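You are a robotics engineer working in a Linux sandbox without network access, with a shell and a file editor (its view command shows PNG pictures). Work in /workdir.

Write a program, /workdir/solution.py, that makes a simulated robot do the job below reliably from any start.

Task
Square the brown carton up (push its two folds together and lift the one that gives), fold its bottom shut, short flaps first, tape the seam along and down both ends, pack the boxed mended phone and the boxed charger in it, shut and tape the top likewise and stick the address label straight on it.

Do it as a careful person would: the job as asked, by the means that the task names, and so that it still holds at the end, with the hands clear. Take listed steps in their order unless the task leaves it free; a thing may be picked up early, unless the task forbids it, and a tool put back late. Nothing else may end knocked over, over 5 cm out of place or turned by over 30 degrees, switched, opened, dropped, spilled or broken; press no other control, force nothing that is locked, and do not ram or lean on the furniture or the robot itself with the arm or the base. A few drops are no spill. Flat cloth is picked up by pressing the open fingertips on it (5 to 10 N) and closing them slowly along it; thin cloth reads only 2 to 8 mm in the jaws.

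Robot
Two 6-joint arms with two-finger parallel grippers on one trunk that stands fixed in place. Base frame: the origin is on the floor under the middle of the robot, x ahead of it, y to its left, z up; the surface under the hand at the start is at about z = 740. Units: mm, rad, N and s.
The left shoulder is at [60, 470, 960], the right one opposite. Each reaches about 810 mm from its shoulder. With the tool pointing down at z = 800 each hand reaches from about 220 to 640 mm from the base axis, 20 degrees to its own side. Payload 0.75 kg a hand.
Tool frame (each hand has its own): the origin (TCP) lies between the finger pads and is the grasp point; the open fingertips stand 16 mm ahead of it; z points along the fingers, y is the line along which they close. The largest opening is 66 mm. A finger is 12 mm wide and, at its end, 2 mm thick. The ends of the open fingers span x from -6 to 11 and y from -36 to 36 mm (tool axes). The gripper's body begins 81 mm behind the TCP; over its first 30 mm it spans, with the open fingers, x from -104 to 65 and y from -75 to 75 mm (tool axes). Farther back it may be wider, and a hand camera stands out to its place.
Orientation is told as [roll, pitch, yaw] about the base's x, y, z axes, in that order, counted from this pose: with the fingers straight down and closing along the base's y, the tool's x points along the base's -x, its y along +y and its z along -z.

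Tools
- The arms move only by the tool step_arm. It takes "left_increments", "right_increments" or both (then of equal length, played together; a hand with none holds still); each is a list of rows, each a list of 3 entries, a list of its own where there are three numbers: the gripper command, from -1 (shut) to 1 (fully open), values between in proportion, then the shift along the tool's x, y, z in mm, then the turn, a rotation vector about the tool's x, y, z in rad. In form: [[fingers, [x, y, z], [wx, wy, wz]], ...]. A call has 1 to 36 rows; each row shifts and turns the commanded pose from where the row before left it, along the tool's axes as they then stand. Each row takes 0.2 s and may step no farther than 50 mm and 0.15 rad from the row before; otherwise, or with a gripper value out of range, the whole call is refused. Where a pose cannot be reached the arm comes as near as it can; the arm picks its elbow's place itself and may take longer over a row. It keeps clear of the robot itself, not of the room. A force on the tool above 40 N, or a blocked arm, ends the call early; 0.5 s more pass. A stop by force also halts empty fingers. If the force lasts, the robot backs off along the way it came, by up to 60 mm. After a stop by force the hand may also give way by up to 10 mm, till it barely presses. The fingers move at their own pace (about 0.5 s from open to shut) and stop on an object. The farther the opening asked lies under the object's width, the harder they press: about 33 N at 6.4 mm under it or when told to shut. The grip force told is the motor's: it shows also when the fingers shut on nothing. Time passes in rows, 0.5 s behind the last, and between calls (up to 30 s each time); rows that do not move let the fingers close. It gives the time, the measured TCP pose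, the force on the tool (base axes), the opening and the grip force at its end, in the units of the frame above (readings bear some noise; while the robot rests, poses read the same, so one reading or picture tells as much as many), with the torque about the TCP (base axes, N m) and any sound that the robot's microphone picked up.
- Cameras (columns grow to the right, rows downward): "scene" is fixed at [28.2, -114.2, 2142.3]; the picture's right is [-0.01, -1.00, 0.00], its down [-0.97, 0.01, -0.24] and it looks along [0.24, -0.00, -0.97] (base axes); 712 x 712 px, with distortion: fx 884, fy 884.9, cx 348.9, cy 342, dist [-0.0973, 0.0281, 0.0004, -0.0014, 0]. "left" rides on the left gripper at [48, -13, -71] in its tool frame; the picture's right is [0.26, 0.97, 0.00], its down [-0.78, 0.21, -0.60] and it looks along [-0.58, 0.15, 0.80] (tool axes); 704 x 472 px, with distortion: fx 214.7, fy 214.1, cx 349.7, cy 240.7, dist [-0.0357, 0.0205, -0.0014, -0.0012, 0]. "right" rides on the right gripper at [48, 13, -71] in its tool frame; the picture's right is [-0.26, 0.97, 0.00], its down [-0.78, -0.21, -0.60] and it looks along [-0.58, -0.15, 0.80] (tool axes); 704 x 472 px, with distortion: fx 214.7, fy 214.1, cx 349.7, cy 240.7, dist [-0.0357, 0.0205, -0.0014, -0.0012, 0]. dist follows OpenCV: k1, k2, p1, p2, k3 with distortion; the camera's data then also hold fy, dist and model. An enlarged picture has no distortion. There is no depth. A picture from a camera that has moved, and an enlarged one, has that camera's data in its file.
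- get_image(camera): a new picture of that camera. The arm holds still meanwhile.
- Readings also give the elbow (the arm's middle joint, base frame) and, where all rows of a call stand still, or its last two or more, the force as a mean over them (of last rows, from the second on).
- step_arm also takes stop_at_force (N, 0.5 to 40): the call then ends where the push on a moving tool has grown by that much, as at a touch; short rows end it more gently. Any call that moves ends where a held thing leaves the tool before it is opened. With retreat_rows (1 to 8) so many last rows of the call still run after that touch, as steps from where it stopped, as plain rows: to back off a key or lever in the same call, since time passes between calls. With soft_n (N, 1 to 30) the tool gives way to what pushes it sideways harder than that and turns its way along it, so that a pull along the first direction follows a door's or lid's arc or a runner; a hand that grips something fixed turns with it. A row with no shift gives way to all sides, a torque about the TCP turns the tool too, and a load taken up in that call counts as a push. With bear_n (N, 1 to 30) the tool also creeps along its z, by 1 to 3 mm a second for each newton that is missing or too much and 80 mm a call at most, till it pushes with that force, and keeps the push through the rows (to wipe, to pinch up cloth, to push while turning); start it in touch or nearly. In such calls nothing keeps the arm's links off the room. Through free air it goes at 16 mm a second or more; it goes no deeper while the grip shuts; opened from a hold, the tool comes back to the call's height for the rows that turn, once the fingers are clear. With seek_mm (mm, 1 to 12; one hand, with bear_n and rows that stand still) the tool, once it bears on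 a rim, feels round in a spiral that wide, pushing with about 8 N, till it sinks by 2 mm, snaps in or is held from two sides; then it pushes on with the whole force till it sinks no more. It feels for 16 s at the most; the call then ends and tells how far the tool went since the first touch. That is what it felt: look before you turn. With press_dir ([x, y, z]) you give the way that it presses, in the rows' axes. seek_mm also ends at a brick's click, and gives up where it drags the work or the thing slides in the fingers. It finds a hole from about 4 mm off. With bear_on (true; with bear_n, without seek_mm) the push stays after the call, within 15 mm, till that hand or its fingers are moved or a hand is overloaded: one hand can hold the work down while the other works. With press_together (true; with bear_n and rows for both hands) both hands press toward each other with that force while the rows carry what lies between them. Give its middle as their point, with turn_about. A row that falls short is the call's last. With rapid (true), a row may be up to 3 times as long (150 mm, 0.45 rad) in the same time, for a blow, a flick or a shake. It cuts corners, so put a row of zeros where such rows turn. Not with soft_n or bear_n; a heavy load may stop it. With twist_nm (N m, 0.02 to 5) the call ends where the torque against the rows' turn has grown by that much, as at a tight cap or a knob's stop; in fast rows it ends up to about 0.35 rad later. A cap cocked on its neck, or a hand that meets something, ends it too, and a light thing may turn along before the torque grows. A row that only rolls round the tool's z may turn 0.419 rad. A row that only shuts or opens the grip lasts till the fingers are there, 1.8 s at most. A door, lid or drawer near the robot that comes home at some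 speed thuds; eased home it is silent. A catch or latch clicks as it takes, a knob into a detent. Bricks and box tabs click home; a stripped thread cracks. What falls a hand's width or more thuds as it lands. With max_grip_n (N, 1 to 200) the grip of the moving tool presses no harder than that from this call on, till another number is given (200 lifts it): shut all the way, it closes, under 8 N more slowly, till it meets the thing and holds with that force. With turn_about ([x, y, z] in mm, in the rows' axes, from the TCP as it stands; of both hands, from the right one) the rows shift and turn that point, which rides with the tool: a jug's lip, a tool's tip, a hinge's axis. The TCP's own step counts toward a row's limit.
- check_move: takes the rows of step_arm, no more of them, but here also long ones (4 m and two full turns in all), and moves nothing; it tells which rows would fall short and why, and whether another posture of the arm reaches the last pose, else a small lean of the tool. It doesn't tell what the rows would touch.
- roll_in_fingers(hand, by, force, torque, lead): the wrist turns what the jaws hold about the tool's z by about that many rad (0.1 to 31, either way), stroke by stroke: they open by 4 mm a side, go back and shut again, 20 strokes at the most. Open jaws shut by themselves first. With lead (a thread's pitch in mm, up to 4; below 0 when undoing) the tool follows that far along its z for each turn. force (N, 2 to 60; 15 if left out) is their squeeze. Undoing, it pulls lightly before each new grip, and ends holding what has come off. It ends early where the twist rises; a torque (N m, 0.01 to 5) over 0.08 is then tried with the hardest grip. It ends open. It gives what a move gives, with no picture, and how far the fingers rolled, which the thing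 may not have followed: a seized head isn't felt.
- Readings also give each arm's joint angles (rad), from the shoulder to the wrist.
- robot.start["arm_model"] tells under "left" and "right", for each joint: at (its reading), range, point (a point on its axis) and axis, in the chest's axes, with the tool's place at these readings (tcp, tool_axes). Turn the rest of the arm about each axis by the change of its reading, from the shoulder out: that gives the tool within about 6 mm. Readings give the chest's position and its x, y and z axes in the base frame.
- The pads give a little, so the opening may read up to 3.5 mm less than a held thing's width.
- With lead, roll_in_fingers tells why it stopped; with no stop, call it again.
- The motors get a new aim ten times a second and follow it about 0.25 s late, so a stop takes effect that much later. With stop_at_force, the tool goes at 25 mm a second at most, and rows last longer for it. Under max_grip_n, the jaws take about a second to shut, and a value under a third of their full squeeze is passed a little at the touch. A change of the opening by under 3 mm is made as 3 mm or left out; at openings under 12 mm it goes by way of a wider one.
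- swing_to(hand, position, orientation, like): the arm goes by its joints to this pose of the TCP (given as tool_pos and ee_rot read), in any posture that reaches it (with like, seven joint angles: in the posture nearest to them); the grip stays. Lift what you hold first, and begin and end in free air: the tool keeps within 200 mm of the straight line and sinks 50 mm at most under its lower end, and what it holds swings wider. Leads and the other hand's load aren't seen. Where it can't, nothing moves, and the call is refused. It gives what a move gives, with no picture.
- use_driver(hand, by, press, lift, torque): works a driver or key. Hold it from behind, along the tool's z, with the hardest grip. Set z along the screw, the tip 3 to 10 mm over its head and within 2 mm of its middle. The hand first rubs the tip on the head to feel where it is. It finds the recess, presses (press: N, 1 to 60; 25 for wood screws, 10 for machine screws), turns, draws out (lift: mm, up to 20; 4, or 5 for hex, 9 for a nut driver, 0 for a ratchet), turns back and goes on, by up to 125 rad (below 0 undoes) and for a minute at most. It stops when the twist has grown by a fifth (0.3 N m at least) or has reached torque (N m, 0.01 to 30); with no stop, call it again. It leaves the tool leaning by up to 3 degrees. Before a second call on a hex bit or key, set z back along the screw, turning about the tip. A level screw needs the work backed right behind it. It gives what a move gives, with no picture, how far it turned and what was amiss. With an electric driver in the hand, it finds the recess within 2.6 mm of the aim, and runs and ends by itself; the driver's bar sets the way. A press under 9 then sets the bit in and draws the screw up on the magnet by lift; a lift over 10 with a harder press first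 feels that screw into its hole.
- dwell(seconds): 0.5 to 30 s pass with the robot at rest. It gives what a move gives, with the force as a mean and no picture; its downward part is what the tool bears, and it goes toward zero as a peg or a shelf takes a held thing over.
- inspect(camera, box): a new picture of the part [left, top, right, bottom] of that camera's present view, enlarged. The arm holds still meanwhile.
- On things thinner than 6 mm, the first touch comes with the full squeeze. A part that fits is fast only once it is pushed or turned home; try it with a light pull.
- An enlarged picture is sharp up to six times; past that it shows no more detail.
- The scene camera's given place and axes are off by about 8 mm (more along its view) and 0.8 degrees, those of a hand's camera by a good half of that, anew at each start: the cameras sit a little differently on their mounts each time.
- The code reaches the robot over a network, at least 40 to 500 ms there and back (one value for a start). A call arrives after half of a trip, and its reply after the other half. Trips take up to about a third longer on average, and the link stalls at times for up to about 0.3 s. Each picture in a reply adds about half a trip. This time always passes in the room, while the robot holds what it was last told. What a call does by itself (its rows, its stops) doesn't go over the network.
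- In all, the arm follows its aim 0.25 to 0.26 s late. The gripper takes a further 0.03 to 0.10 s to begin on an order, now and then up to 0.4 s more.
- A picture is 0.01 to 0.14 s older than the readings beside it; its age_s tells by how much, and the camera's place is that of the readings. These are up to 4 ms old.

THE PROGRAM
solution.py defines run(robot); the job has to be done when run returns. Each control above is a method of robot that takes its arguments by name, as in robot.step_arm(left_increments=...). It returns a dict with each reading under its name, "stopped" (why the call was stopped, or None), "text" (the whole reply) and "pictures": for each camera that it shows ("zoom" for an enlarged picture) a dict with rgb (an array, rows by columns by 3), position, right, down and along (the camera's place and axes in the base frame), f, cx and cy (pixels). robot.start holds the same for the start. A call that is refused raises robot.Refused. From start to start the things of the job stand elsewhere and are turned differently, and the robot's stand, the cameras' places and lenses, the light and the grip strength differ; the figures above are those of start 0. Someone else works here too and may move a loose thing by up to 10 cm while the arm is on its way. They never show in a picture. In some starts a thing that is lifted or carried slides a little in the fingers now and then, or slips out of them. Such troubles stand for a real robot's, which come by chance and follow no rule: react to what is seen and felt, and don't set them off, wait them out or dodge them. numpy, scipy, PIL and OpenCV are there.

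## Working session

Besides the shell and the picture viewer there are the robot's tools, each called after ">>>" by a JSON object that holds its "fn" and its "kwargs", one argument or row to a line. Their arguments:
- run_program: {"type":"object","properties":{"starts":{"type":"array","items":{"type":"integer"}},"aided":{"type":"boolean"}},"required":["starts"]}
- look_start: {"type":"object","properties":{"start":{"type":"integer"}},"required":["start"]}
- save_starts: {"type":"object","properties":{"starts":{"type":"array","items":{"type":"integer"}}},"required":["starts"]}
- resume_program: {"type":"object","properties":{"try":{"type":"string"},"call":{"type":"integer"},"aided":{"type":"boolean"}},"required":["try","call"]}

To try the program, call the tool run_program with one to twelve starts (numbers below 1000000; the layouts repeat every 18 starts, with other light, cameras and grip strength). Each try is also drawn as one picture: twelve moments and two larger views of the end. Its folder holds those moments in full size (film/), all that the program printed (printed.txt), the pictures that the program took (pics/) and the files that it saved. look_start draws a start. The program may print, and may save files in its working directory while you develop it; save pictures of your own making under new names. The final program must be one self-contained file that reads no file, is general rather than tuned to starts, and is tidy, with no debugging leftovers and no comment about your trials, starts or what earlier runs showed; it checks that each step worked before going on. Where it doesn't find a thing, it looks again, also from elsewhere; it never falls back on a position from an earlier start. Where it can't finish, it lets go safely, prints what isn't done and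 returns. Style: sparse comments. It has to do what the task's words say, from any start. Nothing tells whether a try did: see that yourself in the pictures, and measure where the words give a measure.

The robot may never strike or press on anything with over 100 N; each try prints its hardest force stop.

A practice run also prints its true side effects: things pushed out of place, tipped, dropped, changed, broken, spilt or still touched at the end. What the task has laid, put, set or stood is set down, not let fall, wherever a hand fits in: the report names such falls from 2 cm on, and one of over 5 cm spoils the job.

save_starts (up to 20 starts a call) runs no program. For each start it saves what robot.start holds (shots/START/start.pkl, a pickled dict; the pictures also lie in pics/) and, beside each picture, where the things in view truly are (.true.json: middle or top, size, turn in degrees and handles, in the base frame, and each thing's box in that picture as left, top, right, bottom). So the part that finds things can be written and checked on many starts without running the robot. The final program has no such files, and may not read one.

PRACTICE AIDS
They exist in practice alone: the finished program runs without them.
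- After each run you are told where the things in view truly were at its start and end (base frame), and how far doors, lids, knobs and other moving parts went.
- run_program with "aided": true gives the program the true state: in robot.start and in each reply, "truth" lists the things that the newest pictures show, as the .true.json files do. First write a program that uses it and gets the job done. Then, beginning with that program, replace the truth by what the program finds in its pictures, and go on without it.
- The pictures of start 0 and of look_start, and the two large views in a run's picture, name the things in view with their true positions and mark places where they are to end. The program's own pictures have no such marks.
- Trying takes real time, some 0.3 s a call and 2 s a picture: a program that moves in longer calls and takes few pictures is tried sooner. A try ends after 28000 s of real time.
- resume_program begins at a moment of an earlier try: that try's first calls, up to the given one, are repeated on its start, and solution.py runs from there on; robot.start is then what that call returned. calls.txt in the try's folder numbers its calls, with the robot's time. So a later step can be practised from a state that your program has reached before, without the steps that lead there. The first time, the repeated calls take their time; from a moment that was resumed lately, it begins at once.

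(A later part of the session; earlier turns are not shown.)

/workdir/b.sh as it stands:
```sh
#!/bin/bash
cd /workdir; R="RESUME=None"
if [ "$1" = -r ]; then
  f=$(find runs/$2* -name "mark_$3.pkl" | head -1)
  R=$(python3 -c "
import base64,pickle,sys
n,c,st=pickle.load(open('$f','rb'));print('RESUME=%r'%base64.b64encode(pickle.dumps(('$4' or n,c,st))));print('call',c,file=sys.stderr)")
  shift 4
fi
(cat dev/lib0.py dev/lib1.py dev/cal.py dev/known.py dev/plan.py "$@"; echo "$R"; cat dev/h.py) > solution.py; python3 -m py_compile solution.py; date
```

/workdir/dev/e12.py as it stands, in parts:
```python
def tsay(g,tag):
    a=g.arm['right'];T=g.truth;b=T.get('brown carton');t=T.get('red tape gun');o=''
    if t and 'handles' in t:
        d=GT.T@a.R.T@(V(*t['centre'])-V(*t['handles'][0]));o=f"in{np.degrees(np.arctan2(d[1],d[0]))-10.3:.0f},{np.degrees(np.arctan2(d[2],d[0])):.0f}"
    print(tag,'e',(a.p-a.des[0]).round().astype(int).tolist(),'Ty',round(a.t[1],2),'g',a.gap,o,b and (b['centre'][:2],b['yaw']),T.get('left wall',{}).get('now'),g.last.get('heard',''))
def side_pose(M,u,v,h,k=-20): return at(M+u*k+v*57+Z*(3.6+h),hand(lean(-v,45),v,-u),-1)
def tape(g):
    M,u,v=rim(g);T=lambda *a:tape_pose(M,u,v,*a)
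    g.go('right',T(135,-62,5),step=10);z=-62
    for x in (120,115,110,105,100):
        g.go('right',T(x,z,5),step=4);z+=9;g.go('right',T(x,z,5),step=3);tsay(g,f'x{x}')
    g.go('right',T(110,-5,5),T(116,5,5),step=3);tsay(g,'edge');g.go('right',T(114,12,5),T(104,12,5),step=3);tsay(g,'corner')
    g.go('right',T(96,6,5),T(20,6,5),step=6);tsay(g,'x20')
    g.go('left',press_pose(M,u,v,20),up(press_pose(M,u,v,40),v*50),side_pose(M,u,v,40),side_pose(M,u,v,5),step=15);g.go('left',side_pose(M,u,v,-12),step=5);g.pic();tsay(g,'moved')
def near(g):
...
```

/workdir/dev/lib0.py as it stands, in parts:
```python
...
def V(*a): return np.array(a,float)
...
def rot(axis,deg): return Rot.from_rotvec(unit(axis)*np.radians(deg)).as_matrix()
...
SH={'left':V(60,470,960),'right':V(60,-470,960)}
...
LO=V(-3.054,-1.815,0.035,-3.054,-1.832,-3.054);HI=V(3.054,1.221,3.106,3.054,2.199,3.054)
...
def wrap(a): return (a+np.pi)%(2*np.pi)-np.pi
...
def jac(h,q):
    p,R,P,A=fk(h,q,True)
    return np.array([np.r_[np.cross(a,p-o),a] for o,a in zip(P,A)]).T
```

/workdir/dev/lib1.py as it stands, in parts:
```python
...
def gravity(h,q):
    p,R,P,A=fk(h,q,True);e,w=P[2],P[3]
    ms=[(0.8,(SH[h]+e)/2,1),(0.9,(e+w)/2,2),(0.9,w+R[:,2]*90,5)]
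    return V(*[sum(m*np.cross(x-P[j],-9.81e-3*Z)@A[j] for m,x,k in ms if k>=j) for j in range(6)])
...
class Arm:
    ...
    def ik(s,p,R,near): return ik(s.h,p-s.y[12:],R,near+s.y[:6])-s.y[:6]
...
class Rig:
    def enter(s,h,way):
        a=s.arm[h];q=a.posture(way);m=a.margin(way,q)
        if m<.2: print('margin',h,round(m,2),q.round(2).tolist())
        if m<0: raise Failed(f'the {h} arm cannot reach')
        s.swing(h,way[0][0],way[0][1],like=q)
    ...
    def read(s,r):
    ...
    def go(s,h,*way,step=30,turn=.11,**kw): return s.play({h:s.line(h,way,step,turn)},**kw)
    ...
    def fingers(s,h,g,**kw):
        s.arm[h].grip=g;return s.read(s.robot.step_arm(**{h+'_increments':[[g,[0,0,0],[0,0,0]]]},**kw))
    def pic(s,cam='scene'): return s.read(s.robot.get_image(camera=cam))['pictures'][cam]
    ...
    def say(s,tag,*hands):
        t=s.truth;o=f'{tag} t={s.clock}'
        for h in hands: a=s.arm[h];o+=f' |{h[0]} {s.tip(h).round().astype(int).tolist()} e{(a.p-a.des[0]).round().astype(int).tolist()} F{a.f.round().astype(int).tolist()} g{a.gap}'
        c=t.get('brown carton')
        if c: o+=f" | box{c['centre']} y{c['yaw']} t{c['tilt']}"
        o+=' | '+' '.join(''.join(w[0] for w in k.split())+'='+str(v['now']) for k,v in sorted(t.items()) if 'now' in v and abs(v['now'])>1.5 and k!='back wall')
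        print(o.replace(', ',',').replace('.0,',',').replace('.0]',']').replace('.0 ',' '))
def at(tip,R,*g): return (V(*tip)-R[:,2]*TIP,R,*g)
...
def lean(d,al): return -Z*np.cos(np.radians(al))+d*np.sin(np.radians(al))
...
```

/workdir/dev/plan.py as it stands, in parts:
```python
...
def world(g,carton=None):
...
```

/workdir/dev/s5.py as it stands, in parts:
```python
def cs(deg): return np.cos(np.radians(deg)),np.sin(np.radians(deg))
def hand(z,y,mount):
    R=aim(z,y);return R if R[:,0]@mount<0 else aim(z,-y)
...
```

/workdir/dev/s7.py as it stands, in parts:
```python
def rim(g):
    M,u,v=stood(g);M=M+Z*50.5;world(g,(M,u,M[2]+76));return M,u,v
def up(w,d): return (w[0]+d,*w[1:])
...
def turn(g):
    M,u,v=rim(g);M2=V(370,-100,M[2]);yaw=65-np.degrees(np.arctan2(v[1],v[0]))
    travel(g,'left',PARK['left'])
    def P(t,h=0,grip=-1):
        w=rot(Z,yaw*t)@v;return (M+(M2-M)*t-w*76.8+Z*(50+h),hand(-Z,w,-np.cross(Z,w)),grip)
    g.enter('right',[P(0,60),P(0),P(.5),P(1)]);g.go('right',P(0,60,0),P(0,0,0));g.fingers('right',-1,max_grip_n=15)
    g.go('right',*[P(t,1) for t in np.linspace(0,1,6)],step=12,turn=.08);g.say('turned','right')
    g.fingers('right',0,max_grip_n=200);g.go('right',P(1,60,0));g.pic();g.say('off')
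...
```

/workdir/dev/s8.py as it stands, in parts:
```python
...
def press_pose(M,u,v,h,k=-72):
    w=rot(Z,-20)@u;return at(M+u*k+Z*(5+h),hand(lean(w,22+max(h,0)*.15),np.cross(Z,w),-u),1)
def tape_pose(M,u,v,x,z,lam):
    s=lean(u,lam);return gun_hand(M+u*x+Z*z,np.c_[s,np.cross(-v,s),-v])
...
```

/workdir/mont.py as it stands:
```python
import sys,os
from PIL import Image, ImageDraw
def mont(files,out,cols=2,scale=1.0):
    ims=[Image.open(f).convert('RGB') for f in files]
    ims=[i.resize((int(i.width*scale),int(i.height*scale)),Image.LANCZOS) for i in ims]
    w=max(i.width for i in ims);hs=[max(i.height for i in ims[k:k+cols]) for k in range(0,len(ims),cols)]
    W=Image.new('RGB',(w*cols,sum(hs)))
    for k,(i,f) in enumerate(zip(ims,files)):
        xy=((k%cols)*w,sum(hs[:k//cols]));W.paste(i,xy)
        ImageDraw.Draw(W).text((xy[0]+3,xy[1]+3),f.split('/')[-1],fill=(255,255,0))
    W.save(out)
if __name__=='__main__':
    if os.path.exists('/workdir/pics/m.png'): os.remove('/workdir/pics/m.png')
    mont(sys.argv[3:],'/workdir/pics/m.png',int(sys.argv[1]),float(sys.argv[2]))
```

View /workdir/start0/pics/000_scene.png

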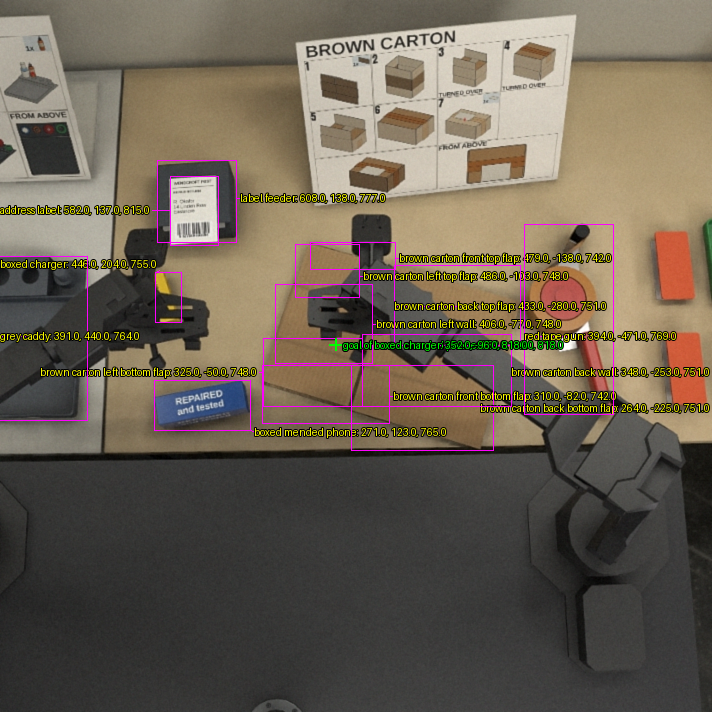

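```bash
cd /workdir && for r in 042 043; do echo "## $r"; cat runs/${r}_start17/printed.txt | cut -c1-260; done; cat dev/design.py | head -60
```

```text
## 042
150 10 3 lag [ 23.   7. -85.] [ -1. 128.  16. -13.   2.  -1.]
150 3 36 lag [ 13.   4. -51.] [-1. 69. 24. -6.  5. -4.]
135 3 36 lag [ 12.   3. -50.] [ -2.  61.  34.  -6.  -1. -13.]
135 10 36 lag [ 12.   3. -48.] [ -2.  62.  26. -14.   1.  -2.]
['stopped', 'text', 'clock', 'left_tool_pos', 'left_ee_rot', 'left_contact_force', 'left_ft_torque', 'left_finger_gap', 'left_gripper_force', 'left_joint angles', 'left_elbow', 'right_tool_pos', 'right_ee_rot', 'right_contact_force', 'right_ft_torque', 'right_
    {'heard': 'rip'}
z6 369.7 e[-1 -1 6] er[ 0.6 -0.2 -0.3] F[ 8 2 -2] T[-0.03, 0.12, 0.17] g21.7 c[152 17 -1] h[58 0 -0] ([380, -169, 866], -1.0)bbf=90.4 fbf=90.1 lw=87.4
    {'heard': 'rip'}
z0 372.7 e[-2 -1 12] er[ 1.2 -0.6 -0.4] F[7 2 0] T[-0.04, 0.08, 0.14] g21.7 c[152 17 -1] h[58 1 0] ([380, -169, 866], -1.0)bbf=90.4 fbf=90.4 lw=87.4
    {'heard': 'rip'}
z-6 375.7 e[-1 -2 18] er[ 1.7 -1.1 -0.3] F[8 1 3] T[0.02, 0.03, 0.15] g21.7 c[151 17 -0] h[58 1 -0] ([380, -169, 866], -1.0)bbf=90.4 fbf=90.4 lw=87.4
    {'heard': 'rip'}
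z-12 378.8 e[-1 -3 24] er[ 2.4 -1.7 -0.7] F[6 2 6] T[0, -0.01, 0.12] g21.7 c[151 17 0] h[58 1 -1] ([380, -169, 866], -1.0)bbf=90.4 fbf=90.4 lw=87.4
    {'heard': 'rip'}
up20 380.9 e[-0 -0 2] er[-0.1 0 -0.1] F[ 1 -0 -7] T[0.1, 0.13, 0.13] g21.7 c[151 17 0] h[58 -0 -1] ([380, -169, 866], -1.0)bbf=90.4 fbf=90.4 lw=87.4
up50 382.7 e[-1 0 2] er[-0.1 -0 -0.2] F[ 1 1 -8] T[0.11, 0.1, 0.13] g21.7 c[152 17 1] h[58 1 -1] ([380, -169, 866], -1.0)bbf=90.4 fbf=90.4 lw=87.4
up90 384.6 e[-1 1 1] er[ 0.2 0.1 -0.2] F[ 1 0 -8] T[0.05, 0.11, -0.07] g21.7 c[152 17 1] h[58 0 -1] ([380, -169, 866], -1.0)bbf=90.4 fbf=90.4 lw=87.4
## 043
STOP stopped in row 5 (right hand): the arm was blocked; the commanded pose is now the measured one
FAILED stopped in row 5 (right hand): the arm was blocked; the commanded pose is now the measured one
exec(open('dev/lib0.py').read());exec(open('dev/lib1.py').read())
np.set_printoptions(precision=2)
rng=np.random.default_rng(0)
CP={'left':V(48,-13,-71),'right':V(48,13,-71)}
CR={'left':np.array([[.26,.97,0],[-.78,.21,-.6],[-.58,.15,.8]]).T,'right':np.array([[-.26,.97,0],[-.78,-.21,-.6],[-.58,-.15,.8]]).T}
Lm=np.r_[V(550,130,815)+rng.uniform(-1,1,(5,3))*V(50,35,0),V(320,150,790)+rng.uniform(-1,1,(3,3))*V(30,40,0),V(400,130,770)+rng.uniform(-1,1,(2,3))*V(30,30,0),
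  V(420,-500,790)+rng.uniform(-1,1,(3,3))*V(100,40,10),V(400,-180,750)+rng.uniform(-1,1,(3,3))*V(120,180,0),np.array([V(700+t*.5,-220+s,860+t) for s in(-150,0,150) for t in (-80,0,80)])]
nL=len(Lm);NP=30+3*nL
def proj(h,q,x):
    o=0 if h=='left' else 12
    p,R=fk(h,q+x[o:o+6]);c=p+R@(CP[h]+x[o+6:o+9]);Rc=R@CR[h]@Rot.from_rotvec(x[o+9:o+12]).as_matrix()
    d=(Lm+x[30:].reshape(-1,3)-c)@Rc;return d[:,:2]/d[:,2:]*215,d
def scene(x):
    Rc=np.array([[0,-1,0],[-.98,0,-.2],[.2,0,-.98]]).T@Rot.from_rotvec(x[27:30]).as_matrix()
    d=(Lm+x[30:].reshape(-1,3)-V(150,-50,2000)-x[24:27])@Rc;return d[:,:2]/d[:,2:]*800
def num(f):
    f0=f(np.zeros(NP));return np.array([(f(np.eye(NP)[i]*1e-4)-f0).ravel()/1e-4 for i in range(NP)]).T
prior=np.r_[np.tile(np.r_[[.04]*6,[3]*3,[.006]*3],2),[8]*3,[.012]*3,[100]*(3*nL)]
Js=num(scene)/.4;H0=np.diag(1/prior**2)+Js.T@Js
W=[]
for h in SH:
    sy=1 if h=='left' else -1;o=0 if h=='left' else 12
    for i in range(12):
        p=V(rng.uniform(280,480),rng.uniform(-200,100) if h=='left' else rng.uniform(-350,0),rng.uniform(760,1000))
        R=rot(X,-sy*rng.uniform(20,70))@rot(Y,-rng.uniform(0,60))@R0;q=ik(h,p,R,V(0,.3,1.4,0,1,0))
        Jw=np.zeros((3,NP));Jw[:,o:o+6]=jac(h,q)[:3];W.append(Jw)
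W=np.vstack(W)
cand={h:[] for h in SH}
for h in SH:
    sy=1 if h=='left' else -1
    while len(cand[h])<250:
        p=V(rng.uniform(230,450),sy*rng.uniform(110,430),rng.uniform(900,1120))
        T=[V(450,140,780),V(450,140,780),V(700,-220,860),V(420,-400,770)][rng.integers(4)]
        R=aim(T-p,rot(Z,rng.uniform(-100,100))@Y)@Ry(rng.uniform(-.1,.4))
        q=ik(h,p,R,V(0,.3,1.4,0,1,0));w=p-R[:,2]*200
        if np.linalg.norm(fk(h,q)[0]-p)>1 or q[2]<.5 or q[2]>2.4 or q[4]<.35 or q[4]>2 or abs(q[3])>1.7 or abs(q[5])>2.4 or q[1]<-1 or w[2]<1000 or sy*w[1]<150: continue
        body=[p+R@V(a,b,-90) for a,b in((-110,0),(65,75),(65,-75))]
        if any(b[2]<900 or (b[0]>520 and b[2]<1060) or sy*b[1]<40 for b in body): continue
        uv,d=proj(h,q,np.zeros(NP))
        vis=(d[:,2]>50)&(np.linalg.norm(d,axis=1)<620)&(abs(uv[:,0])<290)&(uv[:,1]>-220)&((uv[:,1]<-70)|(abs(uv[:,0]+10*sy)<60))&(uv[:,1]<150)
        if vis.sum()<4: continue
        Jc=num(lambda x:proj(h,q,x)[0][vis])
        S=np.eye(len(Jc))*.5**2+(Jc[:,:24]*np.tile(np.r_[[.001]*6,[0]*6],2)**2)@Jc[:,:24].T
        cand[h].append((q,Jc.T@np.linalg.solve(S,Jc),vis.sum()))
def score(H): return np.sqrt(np.trace(W@np.linalg.solve(H,W.T))/len(W))
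sel={h:[] for h in SH};H=H0.copy()
for it in range(3):
  for k in range(8):
    for h in SH:
        if it: H-=sel[h].pop(0)[1]
        b=min([c for c in cand[h] if not any(c is s for s in sel[h])],key=lambda c:score(H+c[1]));sel[h].append(b);H+=b[1]
    if it==0: print(k,score(H))
print(score(H))
for h in SH:
    rest=[s[0] for s in sel[h]];q=V(0,.2,1.5,0,1.4,0);print(h)
    while rest:
        i=min(range(len(rest)),key=lambda i:np.abs((rest[i]-q)*V(2,2,2,1,1,1)).max());q=rest.pop(i);print('  ',np.round(q,2).tolist(),',#',fk(h,q)[0].round(),fk(h,q)[1][:,2])
```

```bash
cd /workdir && cat > dev/geo.py <<'E'
exec(open('dev/lib0.py').read());exec(open('dev/lib1.py').read());exec(open('dev/s5.py').read().split('def enter2')[0]);exec(open('dev/s8.py').read().split('STEPS')[0])
def way(M,az,l0=5,l1=68):
    u=rot(Z,az)@X;v=np.cross(Z,u)
    K=[(140,-60,l0),(115,-60,l0),(115,5,l0),(100,8,l0),(20,6,l0+3),(-50,7,15),(-100,9,25),(-112,10,35),(-119,6,50),(-121,-4,l1),(-118,-60,l1),(-130,-60,30)]
    K=np.array(K,float);t=np.arange(0,len(K)-1+.01,.25);K=np.array([np.interp(t,np.arange(len(K)),k) for k in K.T]).T
    return [tape_pose(M,u,v,*k) for k in K]
a=Arm('right')
out=[]
for x in range(330,451,30):
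  for y in range(-200,-19,30):
    for az in range(-60,31,10):
      W=way(V(x,y,916.5),az)
      for near in (V(0,0,1,2,1,0),V(0,0,1,0,-1,2.5),V(0,0,1,0,-1,-2.5),V(0,0,1,-2,1,0)):
        q=a.ik(*W[0],near);q[3:]=wrap(q[3:]);Q=[]
        for w in W: q=a.ik(*w,q);Q.append(q)
        Q=np.array(Q);m=min((Q-LO).min(),(HI-Q).min(),(Q[:,2]-.36).min(),(abs(Q[:,4])-.15).min())
        r=max(np.linalg.norm((w[0]-SH['right'])[:2]) for w in W);tq=max(gravity('right',q)[1]+jac('right',q)[2,1]*-4.3/1000 for q in Q)
        if m>.1: out.append((round(tq,2),round(r),round(m,2),x,y,az,Q[:,3:].min(0).round(1).tolist(),Q[:,3:].max(0).round(1).tolist()))
out=sorted(set(map(str,out)))
for o in out[:40]: print(o)
W=way(V(384,-90,916.5),0);q=a.ik(*W[0],V(0,0,1,2,1,0));print([round(gravity('right',a.ik(*w,q))[1]+jac('right',a.ik(*w,q))[2,1]*-4.3/1000,2) for w in W[::4]])
E
python3 dev/geo.py
```

```text
(np.float64(10.28), 547, np.float64(0.11), 360, -170, 0, [1.7, 0.8, -1.2], [2.9, 1.5, 1.1])
(np.float64(10.55), 564, np.float64(0.1), 360, -140, 0, [1.7, 0.8, -1.2], [3.0, 1.4, 1.1])
(np.float64(10.7), 569, np.float64(0.16), 420, -200, -10, [1.7, 0.8, -1.2], [2.9, 1.4, 1.1])
(np.float64(10.94), 572, np.float64(0.15), 390, -170, 0, [1.6, 0.9, -1.1], [2.6, 1.5, 1.2])
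(np.float64(10.97), 575, np.float64(0.17), 330, -110, 10, [1.6, 0.9, -1.1], [2.7, 1.5, 1.2])
(np.float64(11.18), 535, np.float64(0.14), 330, -200, 30, [0.8, 1.7, -1.1], [1.5, 2.1, 1.3])
(np.float64(11.19), 589, np.float64(0.24), 390, -140, 0, [1.7, 0.9, -1.1], [2.7, 1.4, 1.2])
(np.float64(11.25), 579, np.float64(0.12), 360, -140, 10, [1.6, 1.1, -1.1], [2.3, 1.5, 1.2])
(np.float64(11.3), 553, np.float64(0.13), 360, -200, 20, [1.1, 1.6, -1.1], [1.5, 1.8, 1.3])
(np.float64(11.34), 596, np.float64(0.27), 330, -80, 10, [1.7, 0.9, -1.1], [2.7, 1.4, 1.2])
(np.float64(11.38), 597, np.float64(0.26), 450, -200, -10, [1.7, 0.9, -1.1], [2.7, 1.4, 1.2])
(np.float64(11.4), 584, np.float64(0.13), 420, -200, 0, [1.6, 1.2, -1.1], [2.3, 1.5, 1.2])
(np.float64(11.48), 606, np.float64(0.25), 390, -110, 0, [1.7, 0.9, -1.1], [2.8, 1.4, 1.2])
(np.float64(11.51), 555, np.float64(0.21), 330, -170, 30, [1.0, 1.7, -1.1], [1.5, 1.9, 1.3])
(np.float64(11.55), 609, np.float64(0.26), 450, -170, -10, [1.7, 0.9, -1.1], [2.8, 1.3, 1.2])
(np.float64(11.57), 598, np.float64(0.21), 360, -110, 10, [1.6, 1.0, -1.1], [2.5, 1.5, 1.2])
(np.float64(11.58), 571, np.float64(0.14), 360, -170, 20, [1.4, 1.6, -1.1], [1.6, 1.7, 1.3])
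(np.float64(11.6), 598, np.float64(0.2), 420, -170, 0, [1.6, 1.1, -1.1], [2.4, 1.5, 1.2])
(np.float64(11.61), 585, np.float64(0.13), 390, -170, 10, [1.6, 1.3, -1.1], [1.9, 1.5, 1.3])
(np.float64(11.64), 588, np.float64(0.14), 330, -110, 20, [1.6, 1.3, -1.1], [2.0, 1.5, 1.3])
(np.float64(11.73), 617, np.float64(0.29), 330, -50, 10, [1.7, 0.9, -1.1], [2.8, 1.3, 1.2])
(np.float64(11.76), 623, np.float64(0.18), 450, -140, -10, [1.7, 0.8, -1.1], [2.9, 1.3, 1.2])
(np.float64(11.8), 624, np.float64(0.2), 390, -80, 0, [1.7, 0.8, -1.1], [2.8, 1.3, 1.2])
(np.float64(11.82), 559, np.float64(0.17), 360, -200, 30, [0.8, 1.7, -1.0], [1.5, 2.0, 1.3])
(np.float64(11.84), 614, np.float64(0.29), 420, -140, 0, [1.6, 1.0, -1.1], [2.6, 1.4, 1.2])
(np.float64(11.87), 576, np.float64(0.21), 330, -140, 30, [1.2, 1.6, -1.0], [1.6, 1.8, 1.3])
(np.float64(11.89), 602, np.float64(0.19), 390, -140, 10, [1.6, 1.2, -1.1], [2.1, 1.5, 1.3])
(np.float64(11.9), 590, np.float64(0.17), 360, -140, 20, [1.6, 1.5, -1.1], [1.6, 1.6, 1.3])
(np.float64(11.93), 617, np.float64(0.3), 360, -80, 10, [1.6, 1.0, -1.1], [2.5, 1.4, 1.3])
(np.float64(11.95), 577, np.float64(0.23), 390, -200, 20, [1.1, 1.6, -1.0], [1.6, 1.8, 1.3])
(np.float64(12.01), 639, np.float64(0.13), 450, -110, -10, [1.7, 0.8, -1.1], [2.9, 1.2, 1.2])
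(np.float64(12.03), 610, np.float64(0.21), 330, -80, 20, [1.6, 1.2, -1.1], [2.2, 1.5, 1.3])
(np.float64(12.04), 595, np.float64(0.19), 420, -200, 10, [1.6, 1.6, -1.1], [1.6, 1.6, 1.3])
(np.float64(12.08), 610, np.float64(0.22), 450, -200, 0, [1.6, 1.2, -1.1], [2.1, 1.5, 1.3])
(np.float64(12.12), 630, np.float64(0.38), 420, -110, 0, [1.6, 0.9, -1.1], [2.6, 1.3, 1.3])
(np.float64(12.13), 578, np.float64(0.27), 360, -170, 30, [1.0, 1.7, -1.0], [1.6, 1.9, 1.4])
(np.float64(12.15), 643, np.float64(0.17), 390, -50, 0, [1.7, 0.8, -1.1], [2.9, 1.2, 1.2])
(np.float64(12.16), 639, np.float64(0.26), 330, -20, 10, [1.7, 0.8, -1.1], [2.8, 1.3, 1.3])
(np.float64(12.2), 621, np.float64(0.26), 390, -110, 10, [1.6, 1.1, -1.0], [2.3, 1.5, 1.3])
(np.float64(12.22), 595, np.float64(0.24), 390, -170, 20, [1.4, 1.6, -1.0], [1.6, 1.7, 1.4])
[np.float64(11.57), np.float64(11.05), np.float64(10.9), np.float64(10.58), np.float64(8.73), np.float64(6.95), np.float64(5.6), np.float64(5.08), np.float64(4.79), np.float64(5.07), np.float64(5.78), np.float64(5.53)]
```

```bash
cd /workdir && sed -i 's/M2=V(370,-100,M\[2\]);yaw=65-/M2=V(375,-160,M[2]);yaw=90-/' dev/s7.py && python3 - <<'E'
s=open('dev/e12.py').read()
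s=s.replace("def side_pose(M,u,v,h,k=-20): return at(M+u*k+v*57+Z*(3.6+h),hand(lean(-v,45),v,-u),-1)\n",'''def side_pose(M,u,v,h,k=-72,w=-20,pitch=28,grip=1):
    c,s=cs(pitch);return at(M+u*k+v*w+Z*(3.6+h)+(Z*c-v*s)*(2+16.5*(grip+1)),hand(-v*c-Z*s,Z,MOUNT*u),grip)
MOUNT=1
def press(g):
    g.arm['right'].weight=4.3
    M,u,v=rim(g);g.seen.pop('red tape gun',0);world(g,(M,u,M[2]+50));g.fingers('left',1)
    g.enter('left',[side_pose(M,u,v,80,w=-28),side_pose(M,u,v,0),side_pose(M,u,v,0,-30,55,50,-1)]);g.go('left',side_pose(M,u,v,45,w=-28),side_pose(M,u,v,20,w=-22),side_pose(M,u,v,-20),step=8);g.say('pressed','left')
    g.seen.pop('red tape gun',0);world(g,(M,u,M[2]+5));g.enter('right',[tape_pose(M,u,v,145,-25,5),tape_pose(M,u,v,120,20,0),tape_pose(M,u,v,-120,20,10),tape_pose(M,u,v,-126,-50,55)]);g.pic();tsay(g,'ready')
''')
s=s.replace("g.go('left',press_pose(M,u,v,20),up(press_pose(M,u,v,40),v*50),side_pose(M,u,v,40),side_pose(M,u,v,5),step=15);g.go('left',side_pose(M,u,v,-12),step=5)","g.go('left',side_pose(M,u,v,15),side_pose(M,u,v,20,-72,80,40),side_pose(M,u,v,15,-30,58,50,-1),step=15);g.go('left',side_pose(M,u,v,-12,-30,58,50,-1),step=5)")
open('dev/e12.py','w').write(s)
E
./b.sh -r 037 turn turn dev/s1.py dev/s3.py dev/s4.py dev/s5.py dev/s7.py dev/s8.py dev/e12.py
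python3 dev/fake.py turn "
def rim(g):
    M=V(375,-160,916.5);world(g,(M,X,M[2]+76));g.robot.boxes['carton']=(V(375,-160,740),np.eye(3),V(113.6,78.6,180));return M,X,Y
tsay=gsay=lambda *a:0" longs take_gun press tape near cut
```

```text
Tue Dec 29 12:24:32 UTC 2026
== turn cpu0 29s [r joints 15@3]
== longs cpu0 48s [l carton -6@8] [r carton -4@8]
== take_gun cpu0 21s [r table 12@4] [r gun -28@5]
== press cpu0 26s [l carton -18@4] [r joints 15@8]
== tape cpu0 34s [l carton -18@0]
== near cpu0 34s [l carton -11@0] [r joints 8@20]
== cut cpu0 17s [l carton -11@0] [r joints 10@0] [r carton 24@5]call 83
```

>>> {"fn": "resume_program", "kwargs": {
  "try": "037_start17",
  "call": 83,
  "aided": true
}}

```text
start 17: the program ran to its end; ended at 430 s after 117 calls; force stops 0; side effects: ship carton back bottom is still touched; ship gun is still touched; picture: runs/044_start17/film.png
truly, at the start (base frame, mm): brown carton middle [435.0, -138.0, 742.0], turned -92.0 degrees; boxed mended phone middle [252.0, 91.0, 765.0], turned -98.0 degrees; brown carton inside top [390.0, -136.0, 818.0], turned -92.0 degrees; boxed charger middle [347.0, 77.0, 755.0], turned 167.0 degrees; address label middle [523.0, 110.0, 815.0], turned -62.0 degrees; brown carton back wall middle [430.0, -288.0, 751.0], turned to 178.0 degrees (shut 90.0, open 0.0); brown carton back bottom flap middle [341.0, -285.0, 751.0], turned to 0.0 degrees (shut 90.0, open 0.0); brown carton back top flap middle [518.0, -291.0, 751.0], turned to 0.0 degrees (shut 90.0, open 0.0); brown carton front bottom flap middle [346.0, -135.0, 742.0], turned to 0.0 degrees (shut 90.0, open 0.0); brown carton left wall middle [436.0, -103.0, 748.0], turned to 2.0 degrees (shut 90.0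, open 0.0); brown carton left bottom flap middle [351.0, -100.0, 748.0], turned to 0.0 degrees (shut 90.0, open 0.0); brown carton front top flap middle [523.0, -141.0, 742.0], turned to 0.0 degrees (shut 90.0, open 0.0); brown carton left top flap middle [521.0, -106.0, 748.0], turned to 0.0 degrees (shut 90.0, open 0.0); label feeder middle [546.0, 122.0, 777.0], turned -62.0 degrees; red tape gun middle [394.0, -521.0, 769.0], turned 10.0 degrees; leaflet middle [716.0, -282.0, 873.0], turned -97.0 degrees
truly, at the end (base frame, mm): brown carton middle [384.0, -243.0, 866.0], turned 1.0 degrees; boxed mended phone middle [273.0, 216.0, 765.0], turned 0.0 degrees; brown carton inside top [383.0, -167.0, 911.0], turned 1.0 degrees; boxed charger middle [401.0, 220.0, 755.0], turned 180.0 degrees; address label middle [524.0, 110.0, 815.0], turned -62.0 degrees; brown carton back bottom flap middle [388.0, -128.0, 917.0], turned to 90.4 degrees (shut 90.0, open 0.0); red tape gun middle [128.0, -172.0, 1058.0], turned -4.0 degrees; brown carton back wall middle [387.0, -90.0, 866.0], turned to 92.5 degrees (shut 90.0, open 0.0); brown carton left bottom flap middle [312.0, -169.0, 911.0], turned to 93.2 degrees (shut 90.0, open 0.0); brown carton front bottom flap middle [383.0, -205.0, 917.0], turned to 90.3 degrees (shut 90.0, open 0.0); brown carton right bottom flap middle [459.0, -164.0, 911.0], turned to 93.2 degrees (shut 90.0, open 0.0); brown carton left wall middle [274.0, -168.0, 866.0], turned to 87.5 degrees (shut 90.0, open 0.0); brown carton back top flap middle [387.0, -90.0, 778.0], turned to 0.4 degrees (shut 90.0, open 0.0); brown carton right wall middle [498.0, -164.0, 866.0], turned to 87.5 degrees (shut 90.0, open 0.0); brown carton left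 top flap middle [275.0, -168.0, 782.0], turned to 1.2 degrees (shut 90.0, open 0.0); brown carton front top flap middle [384.0, -243.0, 778.0], turned to 1.1 degrees (shut 90.0, open 0.0)
truly, parts that move: brown carton back wall turns from 90 (shut) to 0 (open) degrees: 178 at the start, 88.4 to 178 on the way, 92.5 at the end; brown carton back bottom flap turns from 90 (shut) to 0 (open) degrees: 0 at the start, 0 to 90.4 on the way, 90.4 at the end; brown carton back top flap turns from 90 (shut) to 0 (open) degrees: 0 at the start, -0.7 to 2.6 on the way, 0.4 at the end; brown carton front bottom flap turns from 90 (shut) to 0 (open) degrees: 0 at the start, -0.8 to 90.4 on the way, 90.3 at the end; brown carton left wall turns from 90 (shut) to 0 (open) degrees: 2 at the start, 2 to 91.6 on the way, 87.5 at the end; brown carton left bottom flap turns from 90 (shut) to 0 (open) degrees: 0 at the start, 0 to 153.7 on the way, 93.2 at the end; brown carton front top flap turns from 90 (shut) to 0 (open) degrees: 0 at the start, -0.9 to 3.3 on the way, 1.1 at the end; brown carton left top flap turns from 90 (shut) to 0 (open) degrees: 0 at the start, 0 to 1.3 on the way, 1.2 at the end
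g100 t=264.9 |l [388,-137,925] e[9,1,12] F[4,1,7] g0 |r [385,-198,919] e[5,-3,5] F[2,-5,10] g0 | box[378,-243,866] y-1 t90 | bbf=82.8 fbf=90.4 lbf=93.2 lw=87.5 rbf=93.3 rw=87.5
off t=288.8 | box[374,-242,866] y-1 t90 | bbf=53.1 btf=1.6 fbf=53.3 lbf=93.2 lw=87.4 rbf=93.3 rw=87.4
at 299.9 e[-1 0 0] er[0 0.1 0.3] F[ 2 -1 3] T[0.03, 0.12, 0.04] g66.0 c[155 16 -0] h[61 -0 -0] ([374, -242, 866], -1.0)bbf=53.1 fbf=53.3 lw=87.4
shut 301.4 e[-2 -0 -1] er[0 0.1 0.1] F[ 3 -1 7] T[0.17, 0.34, -0.07] g21.7 c[155 16 1] h[62 -1 0] ([374, -242, 866], -1.0)bbf=53.1 fbf=53.3 lw=87.4
30 303.9 e[-1 -2 -2] er[-0.4 0.5 -0.4] F[-6 4 -3] T[-0.17, 0.12, 0.01] g21.7 c[154 18 2] h[60 -0 2] ([374, -242, 866], -1.0)bbf=53.1 fbf=53.3 lw=87.4
75 306.1 e[-2 -1 -3] er[-0.2 1.3 -0 ] F[ 0 -0 -2] T[-0.15, 0.22, 0] g21.7 c[154 19 1] h[60 1 1] ([374, -242, 866], -1.0)bbf=53.1 fbf=53.3 lw=87.4
up 311.0 e[ 1 -1 -6] er[-0.1 1.3 0.2] F[ 0 -1 -8] T[0.06, 0.11, 0.2] g21.7 c[151 20 -1] h[57 3 -2] ([374, -242, 866], -1.0)bbf=53.1 fbf=53.3 lw=87.4
pressed t=322.5 |l [308,-204,949] e[2,-3,18] F[0,0,10] g65 | box[373,-245,866] y-1 t90 | bbf=89 fbf=90.4 ftf=2.3 lbf=93.2 lw=87.4 rbf=93.3 rw=87.4
ready e [0, -1, -9] Ty 0.1 g 21.7 in0,1 ([373.0, -246.0], -1.0) 87.4 
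x120 e [3, 0, 0] Ty -0.08 g 21.7 in0,1 ([373.0, -246.0], -1.0) 87.4 
x115 e [3, -1, 1] Ty -0.35 g 21.7 in0,1 ([373.0, -246.0], -1.0) 87.4 
x110 e [5, -2, 0] Ty -0.46 g 21.7 in1,1 ([373.0, -246.0], -1.0) 87.4 
x105 e [5, -3, 0] Ty -0.61 g 21.8 in2,0 ([373.0, -246.0], -1.0) 87.4 
x100 e [4, -4, 1] Ty -0.66 g 22.1 in3,1 ([373.0, -246.0], -1.0) 87.4 rip
edge e [3, -1, -2] Ty 0.1 g 21.7 in2,1 ([373.0, -246.0], -1.0) 87.4 
corner e [1, 1, 2] Ty 0.09 g 21.7 in1,1 ([373.0, -246.0], -1.0) 87.4 
x20 e [0, 0, 7] Ty 0.09 g 21.7 in1,1 ([373.0, -246.0], -1.0) 87.4 
moved e [-1, 0, 7] Ty 0.09 g 21.7 in1,0 ([373.0, -246.0], -1.0) 87.4 
x-100 e [0, -1, 4] Ty 0.0 g 21.7 in1,1 ([373.0, -246.0], -1.0) 87.4 
corner e [-1, -1, 1] Ty 0.32 g 21.7 in-1,1 ([374.0, -246.0], -1.0) 87.4 
leg e [-2, -3, -2] Ty 0.31 g 21.7 in-0,2 ([378.0, -245.0], 0.0) 87.4 
lam55 e [-3, -1, 0] Ty 0.58 g 21.7 in-0,2 ([378.0, -245.0], 0.0) 87.4 
lam45 e [-2, -1, 0] Ty 0.64 g 21.7 in-0,2 ([378.0, -245.0], 0.0) 87.5 
lam35 e [-3, 0, 2] Ty 0.52 g 21.7 in-0,3 ([379.0, -245.0], 0.0) 87.5 snap
lam25 e [-7, 1, 4] Ty 0.67 g 21.7 in-1,3 ([383.0, -243.0], 1.0) 87.5 
lam15 e [-9, 1, 10] Ty 0.76 g 22.0 in-2,3 ([384.0, -243.0], 1.0) 87.5 
away e [1, -1, 2] Ty 0.25 g 22.0 in-2,3 ([384.0, -243.0], 1.0) 87.5
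```

```bash
cd /workdir; ls runs/044_start17/pics runs/044_start17/film runs/044_start17/*.pkl; grep -n -i "rip\|snap" runs/044_start17/calls.txt | head -40; tail -40 runs/044_start17/calls.txt | cut -c1-150
```

```text
runs/044_start17/mark_cut.pkl
runs/044_start17/mark_end.pkl
runs/044_start17/mark_longs.pkl
runs/044_start17/mark_more.pkl
runs/044_start17/mark_near.pkl
runs/044_start17/mark_press.pkl
runs/044_start17/mark_take_gun.pkl
runs/044_start17/mark_tape.pkl
runs/044_start17/mark_turn.pkl

runs/044_start17/film:
00_150s.png
01_169s.png
02_212s.png
03_213s.png
04_242s.png
05_255s.png
06_290s.png
07_311s.png
08_336s.png
09_355s.png
10_394s.png
11_430s.png

runs/044_start17/pics:
111_scene.json
111_scene.png
112_scene.json
112_scene.png
113_scene.json
113_scene.png
126_scene.json
126_scene.png
127_scene.json
127_scene.png
141_scene.json
141_scene.png
142_zoom.json
142_zoom.png
143_scene.json
143_scene.png
154_scene.json
154_scene.png
155_right.json
155_right.png
156_scene.json
156_scene.png
172_scene.json
172_scene.png
173_scene.json
173_scene.png
197_scene.json
197_scene.png
198_scene.json
198_scene.png
222_zoom.json
222_zoom.png
223_scene.json
223_scene.png
235_zoom.json
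235_zoom.png
236_right.json
236_right.png
161 372.8 s step_arm
162 373.2 s get_image
163 373.7 s get_image
164 375.5 s step_arm
165 377.1 s step_arm
166 378.8 s step_arm
167 380.4 s step_arm
168 382.1 s step_arm
169 383.8 s step_arm
170 385.5 s step_arm
171 387.3 s step_arm
172 389.2 s step_arm
173 390.8 s step_arm
174 392.5 s step_arm
175 394.2 s step_arm
176 395.9 s step_arm
177 397.5 s step_arm
178 399.4 s step_arm
179 401.1 s step_arm
180 402.1 s step_arm
181 403.9 s step_arm
182 405.6 s step_arm
183 407.3 s step_arm
184 409.0 s step_arm
185 410.0 s step_arm
186 410.4 s inspect
187 410.9 s get_image
188 412.8 s step_arm
189 413.9 s step_arm
190 415.6 s step_arm
191 417.2 s step_arm
192 418.8 s step_arm
193 420.6 s step_arm
194 422.3 s step_arm
195 423.9 s step_arm
196 425.7 s step_arm
197 427.3 s step_arm
198 428.6 s step_arm
199 428.9 s inspect
200 429.4 s get_image
```

View /workdir/runs/044_start17/film.png

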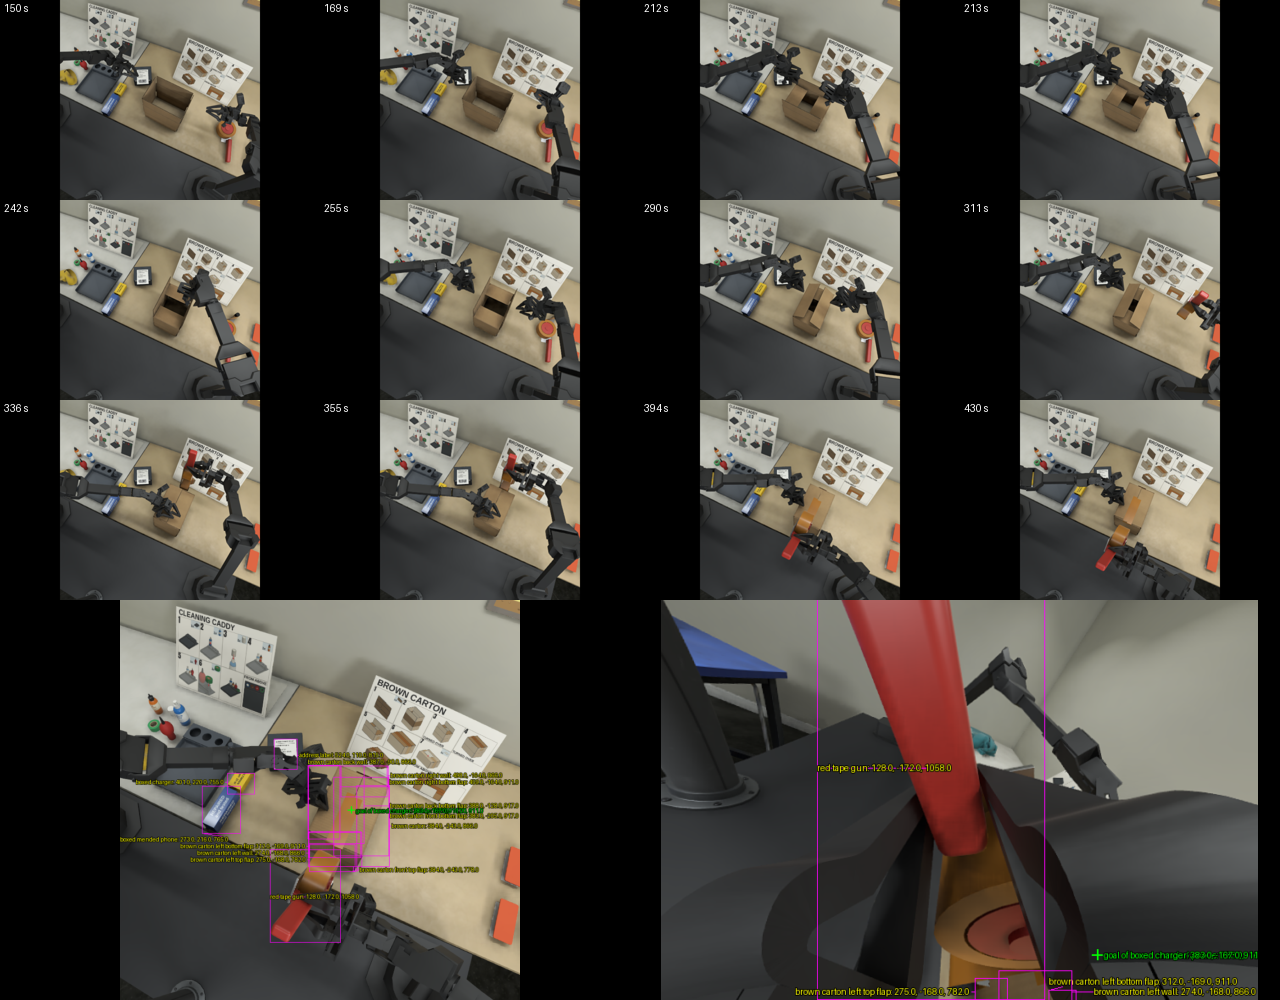

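```bash
cd /workdir && python3 mont.py 2 0.9 runs/044_start17/pics/222_zoom.png runs/044_start17/pics/235_zoom.png
```

```text
(no output)
```

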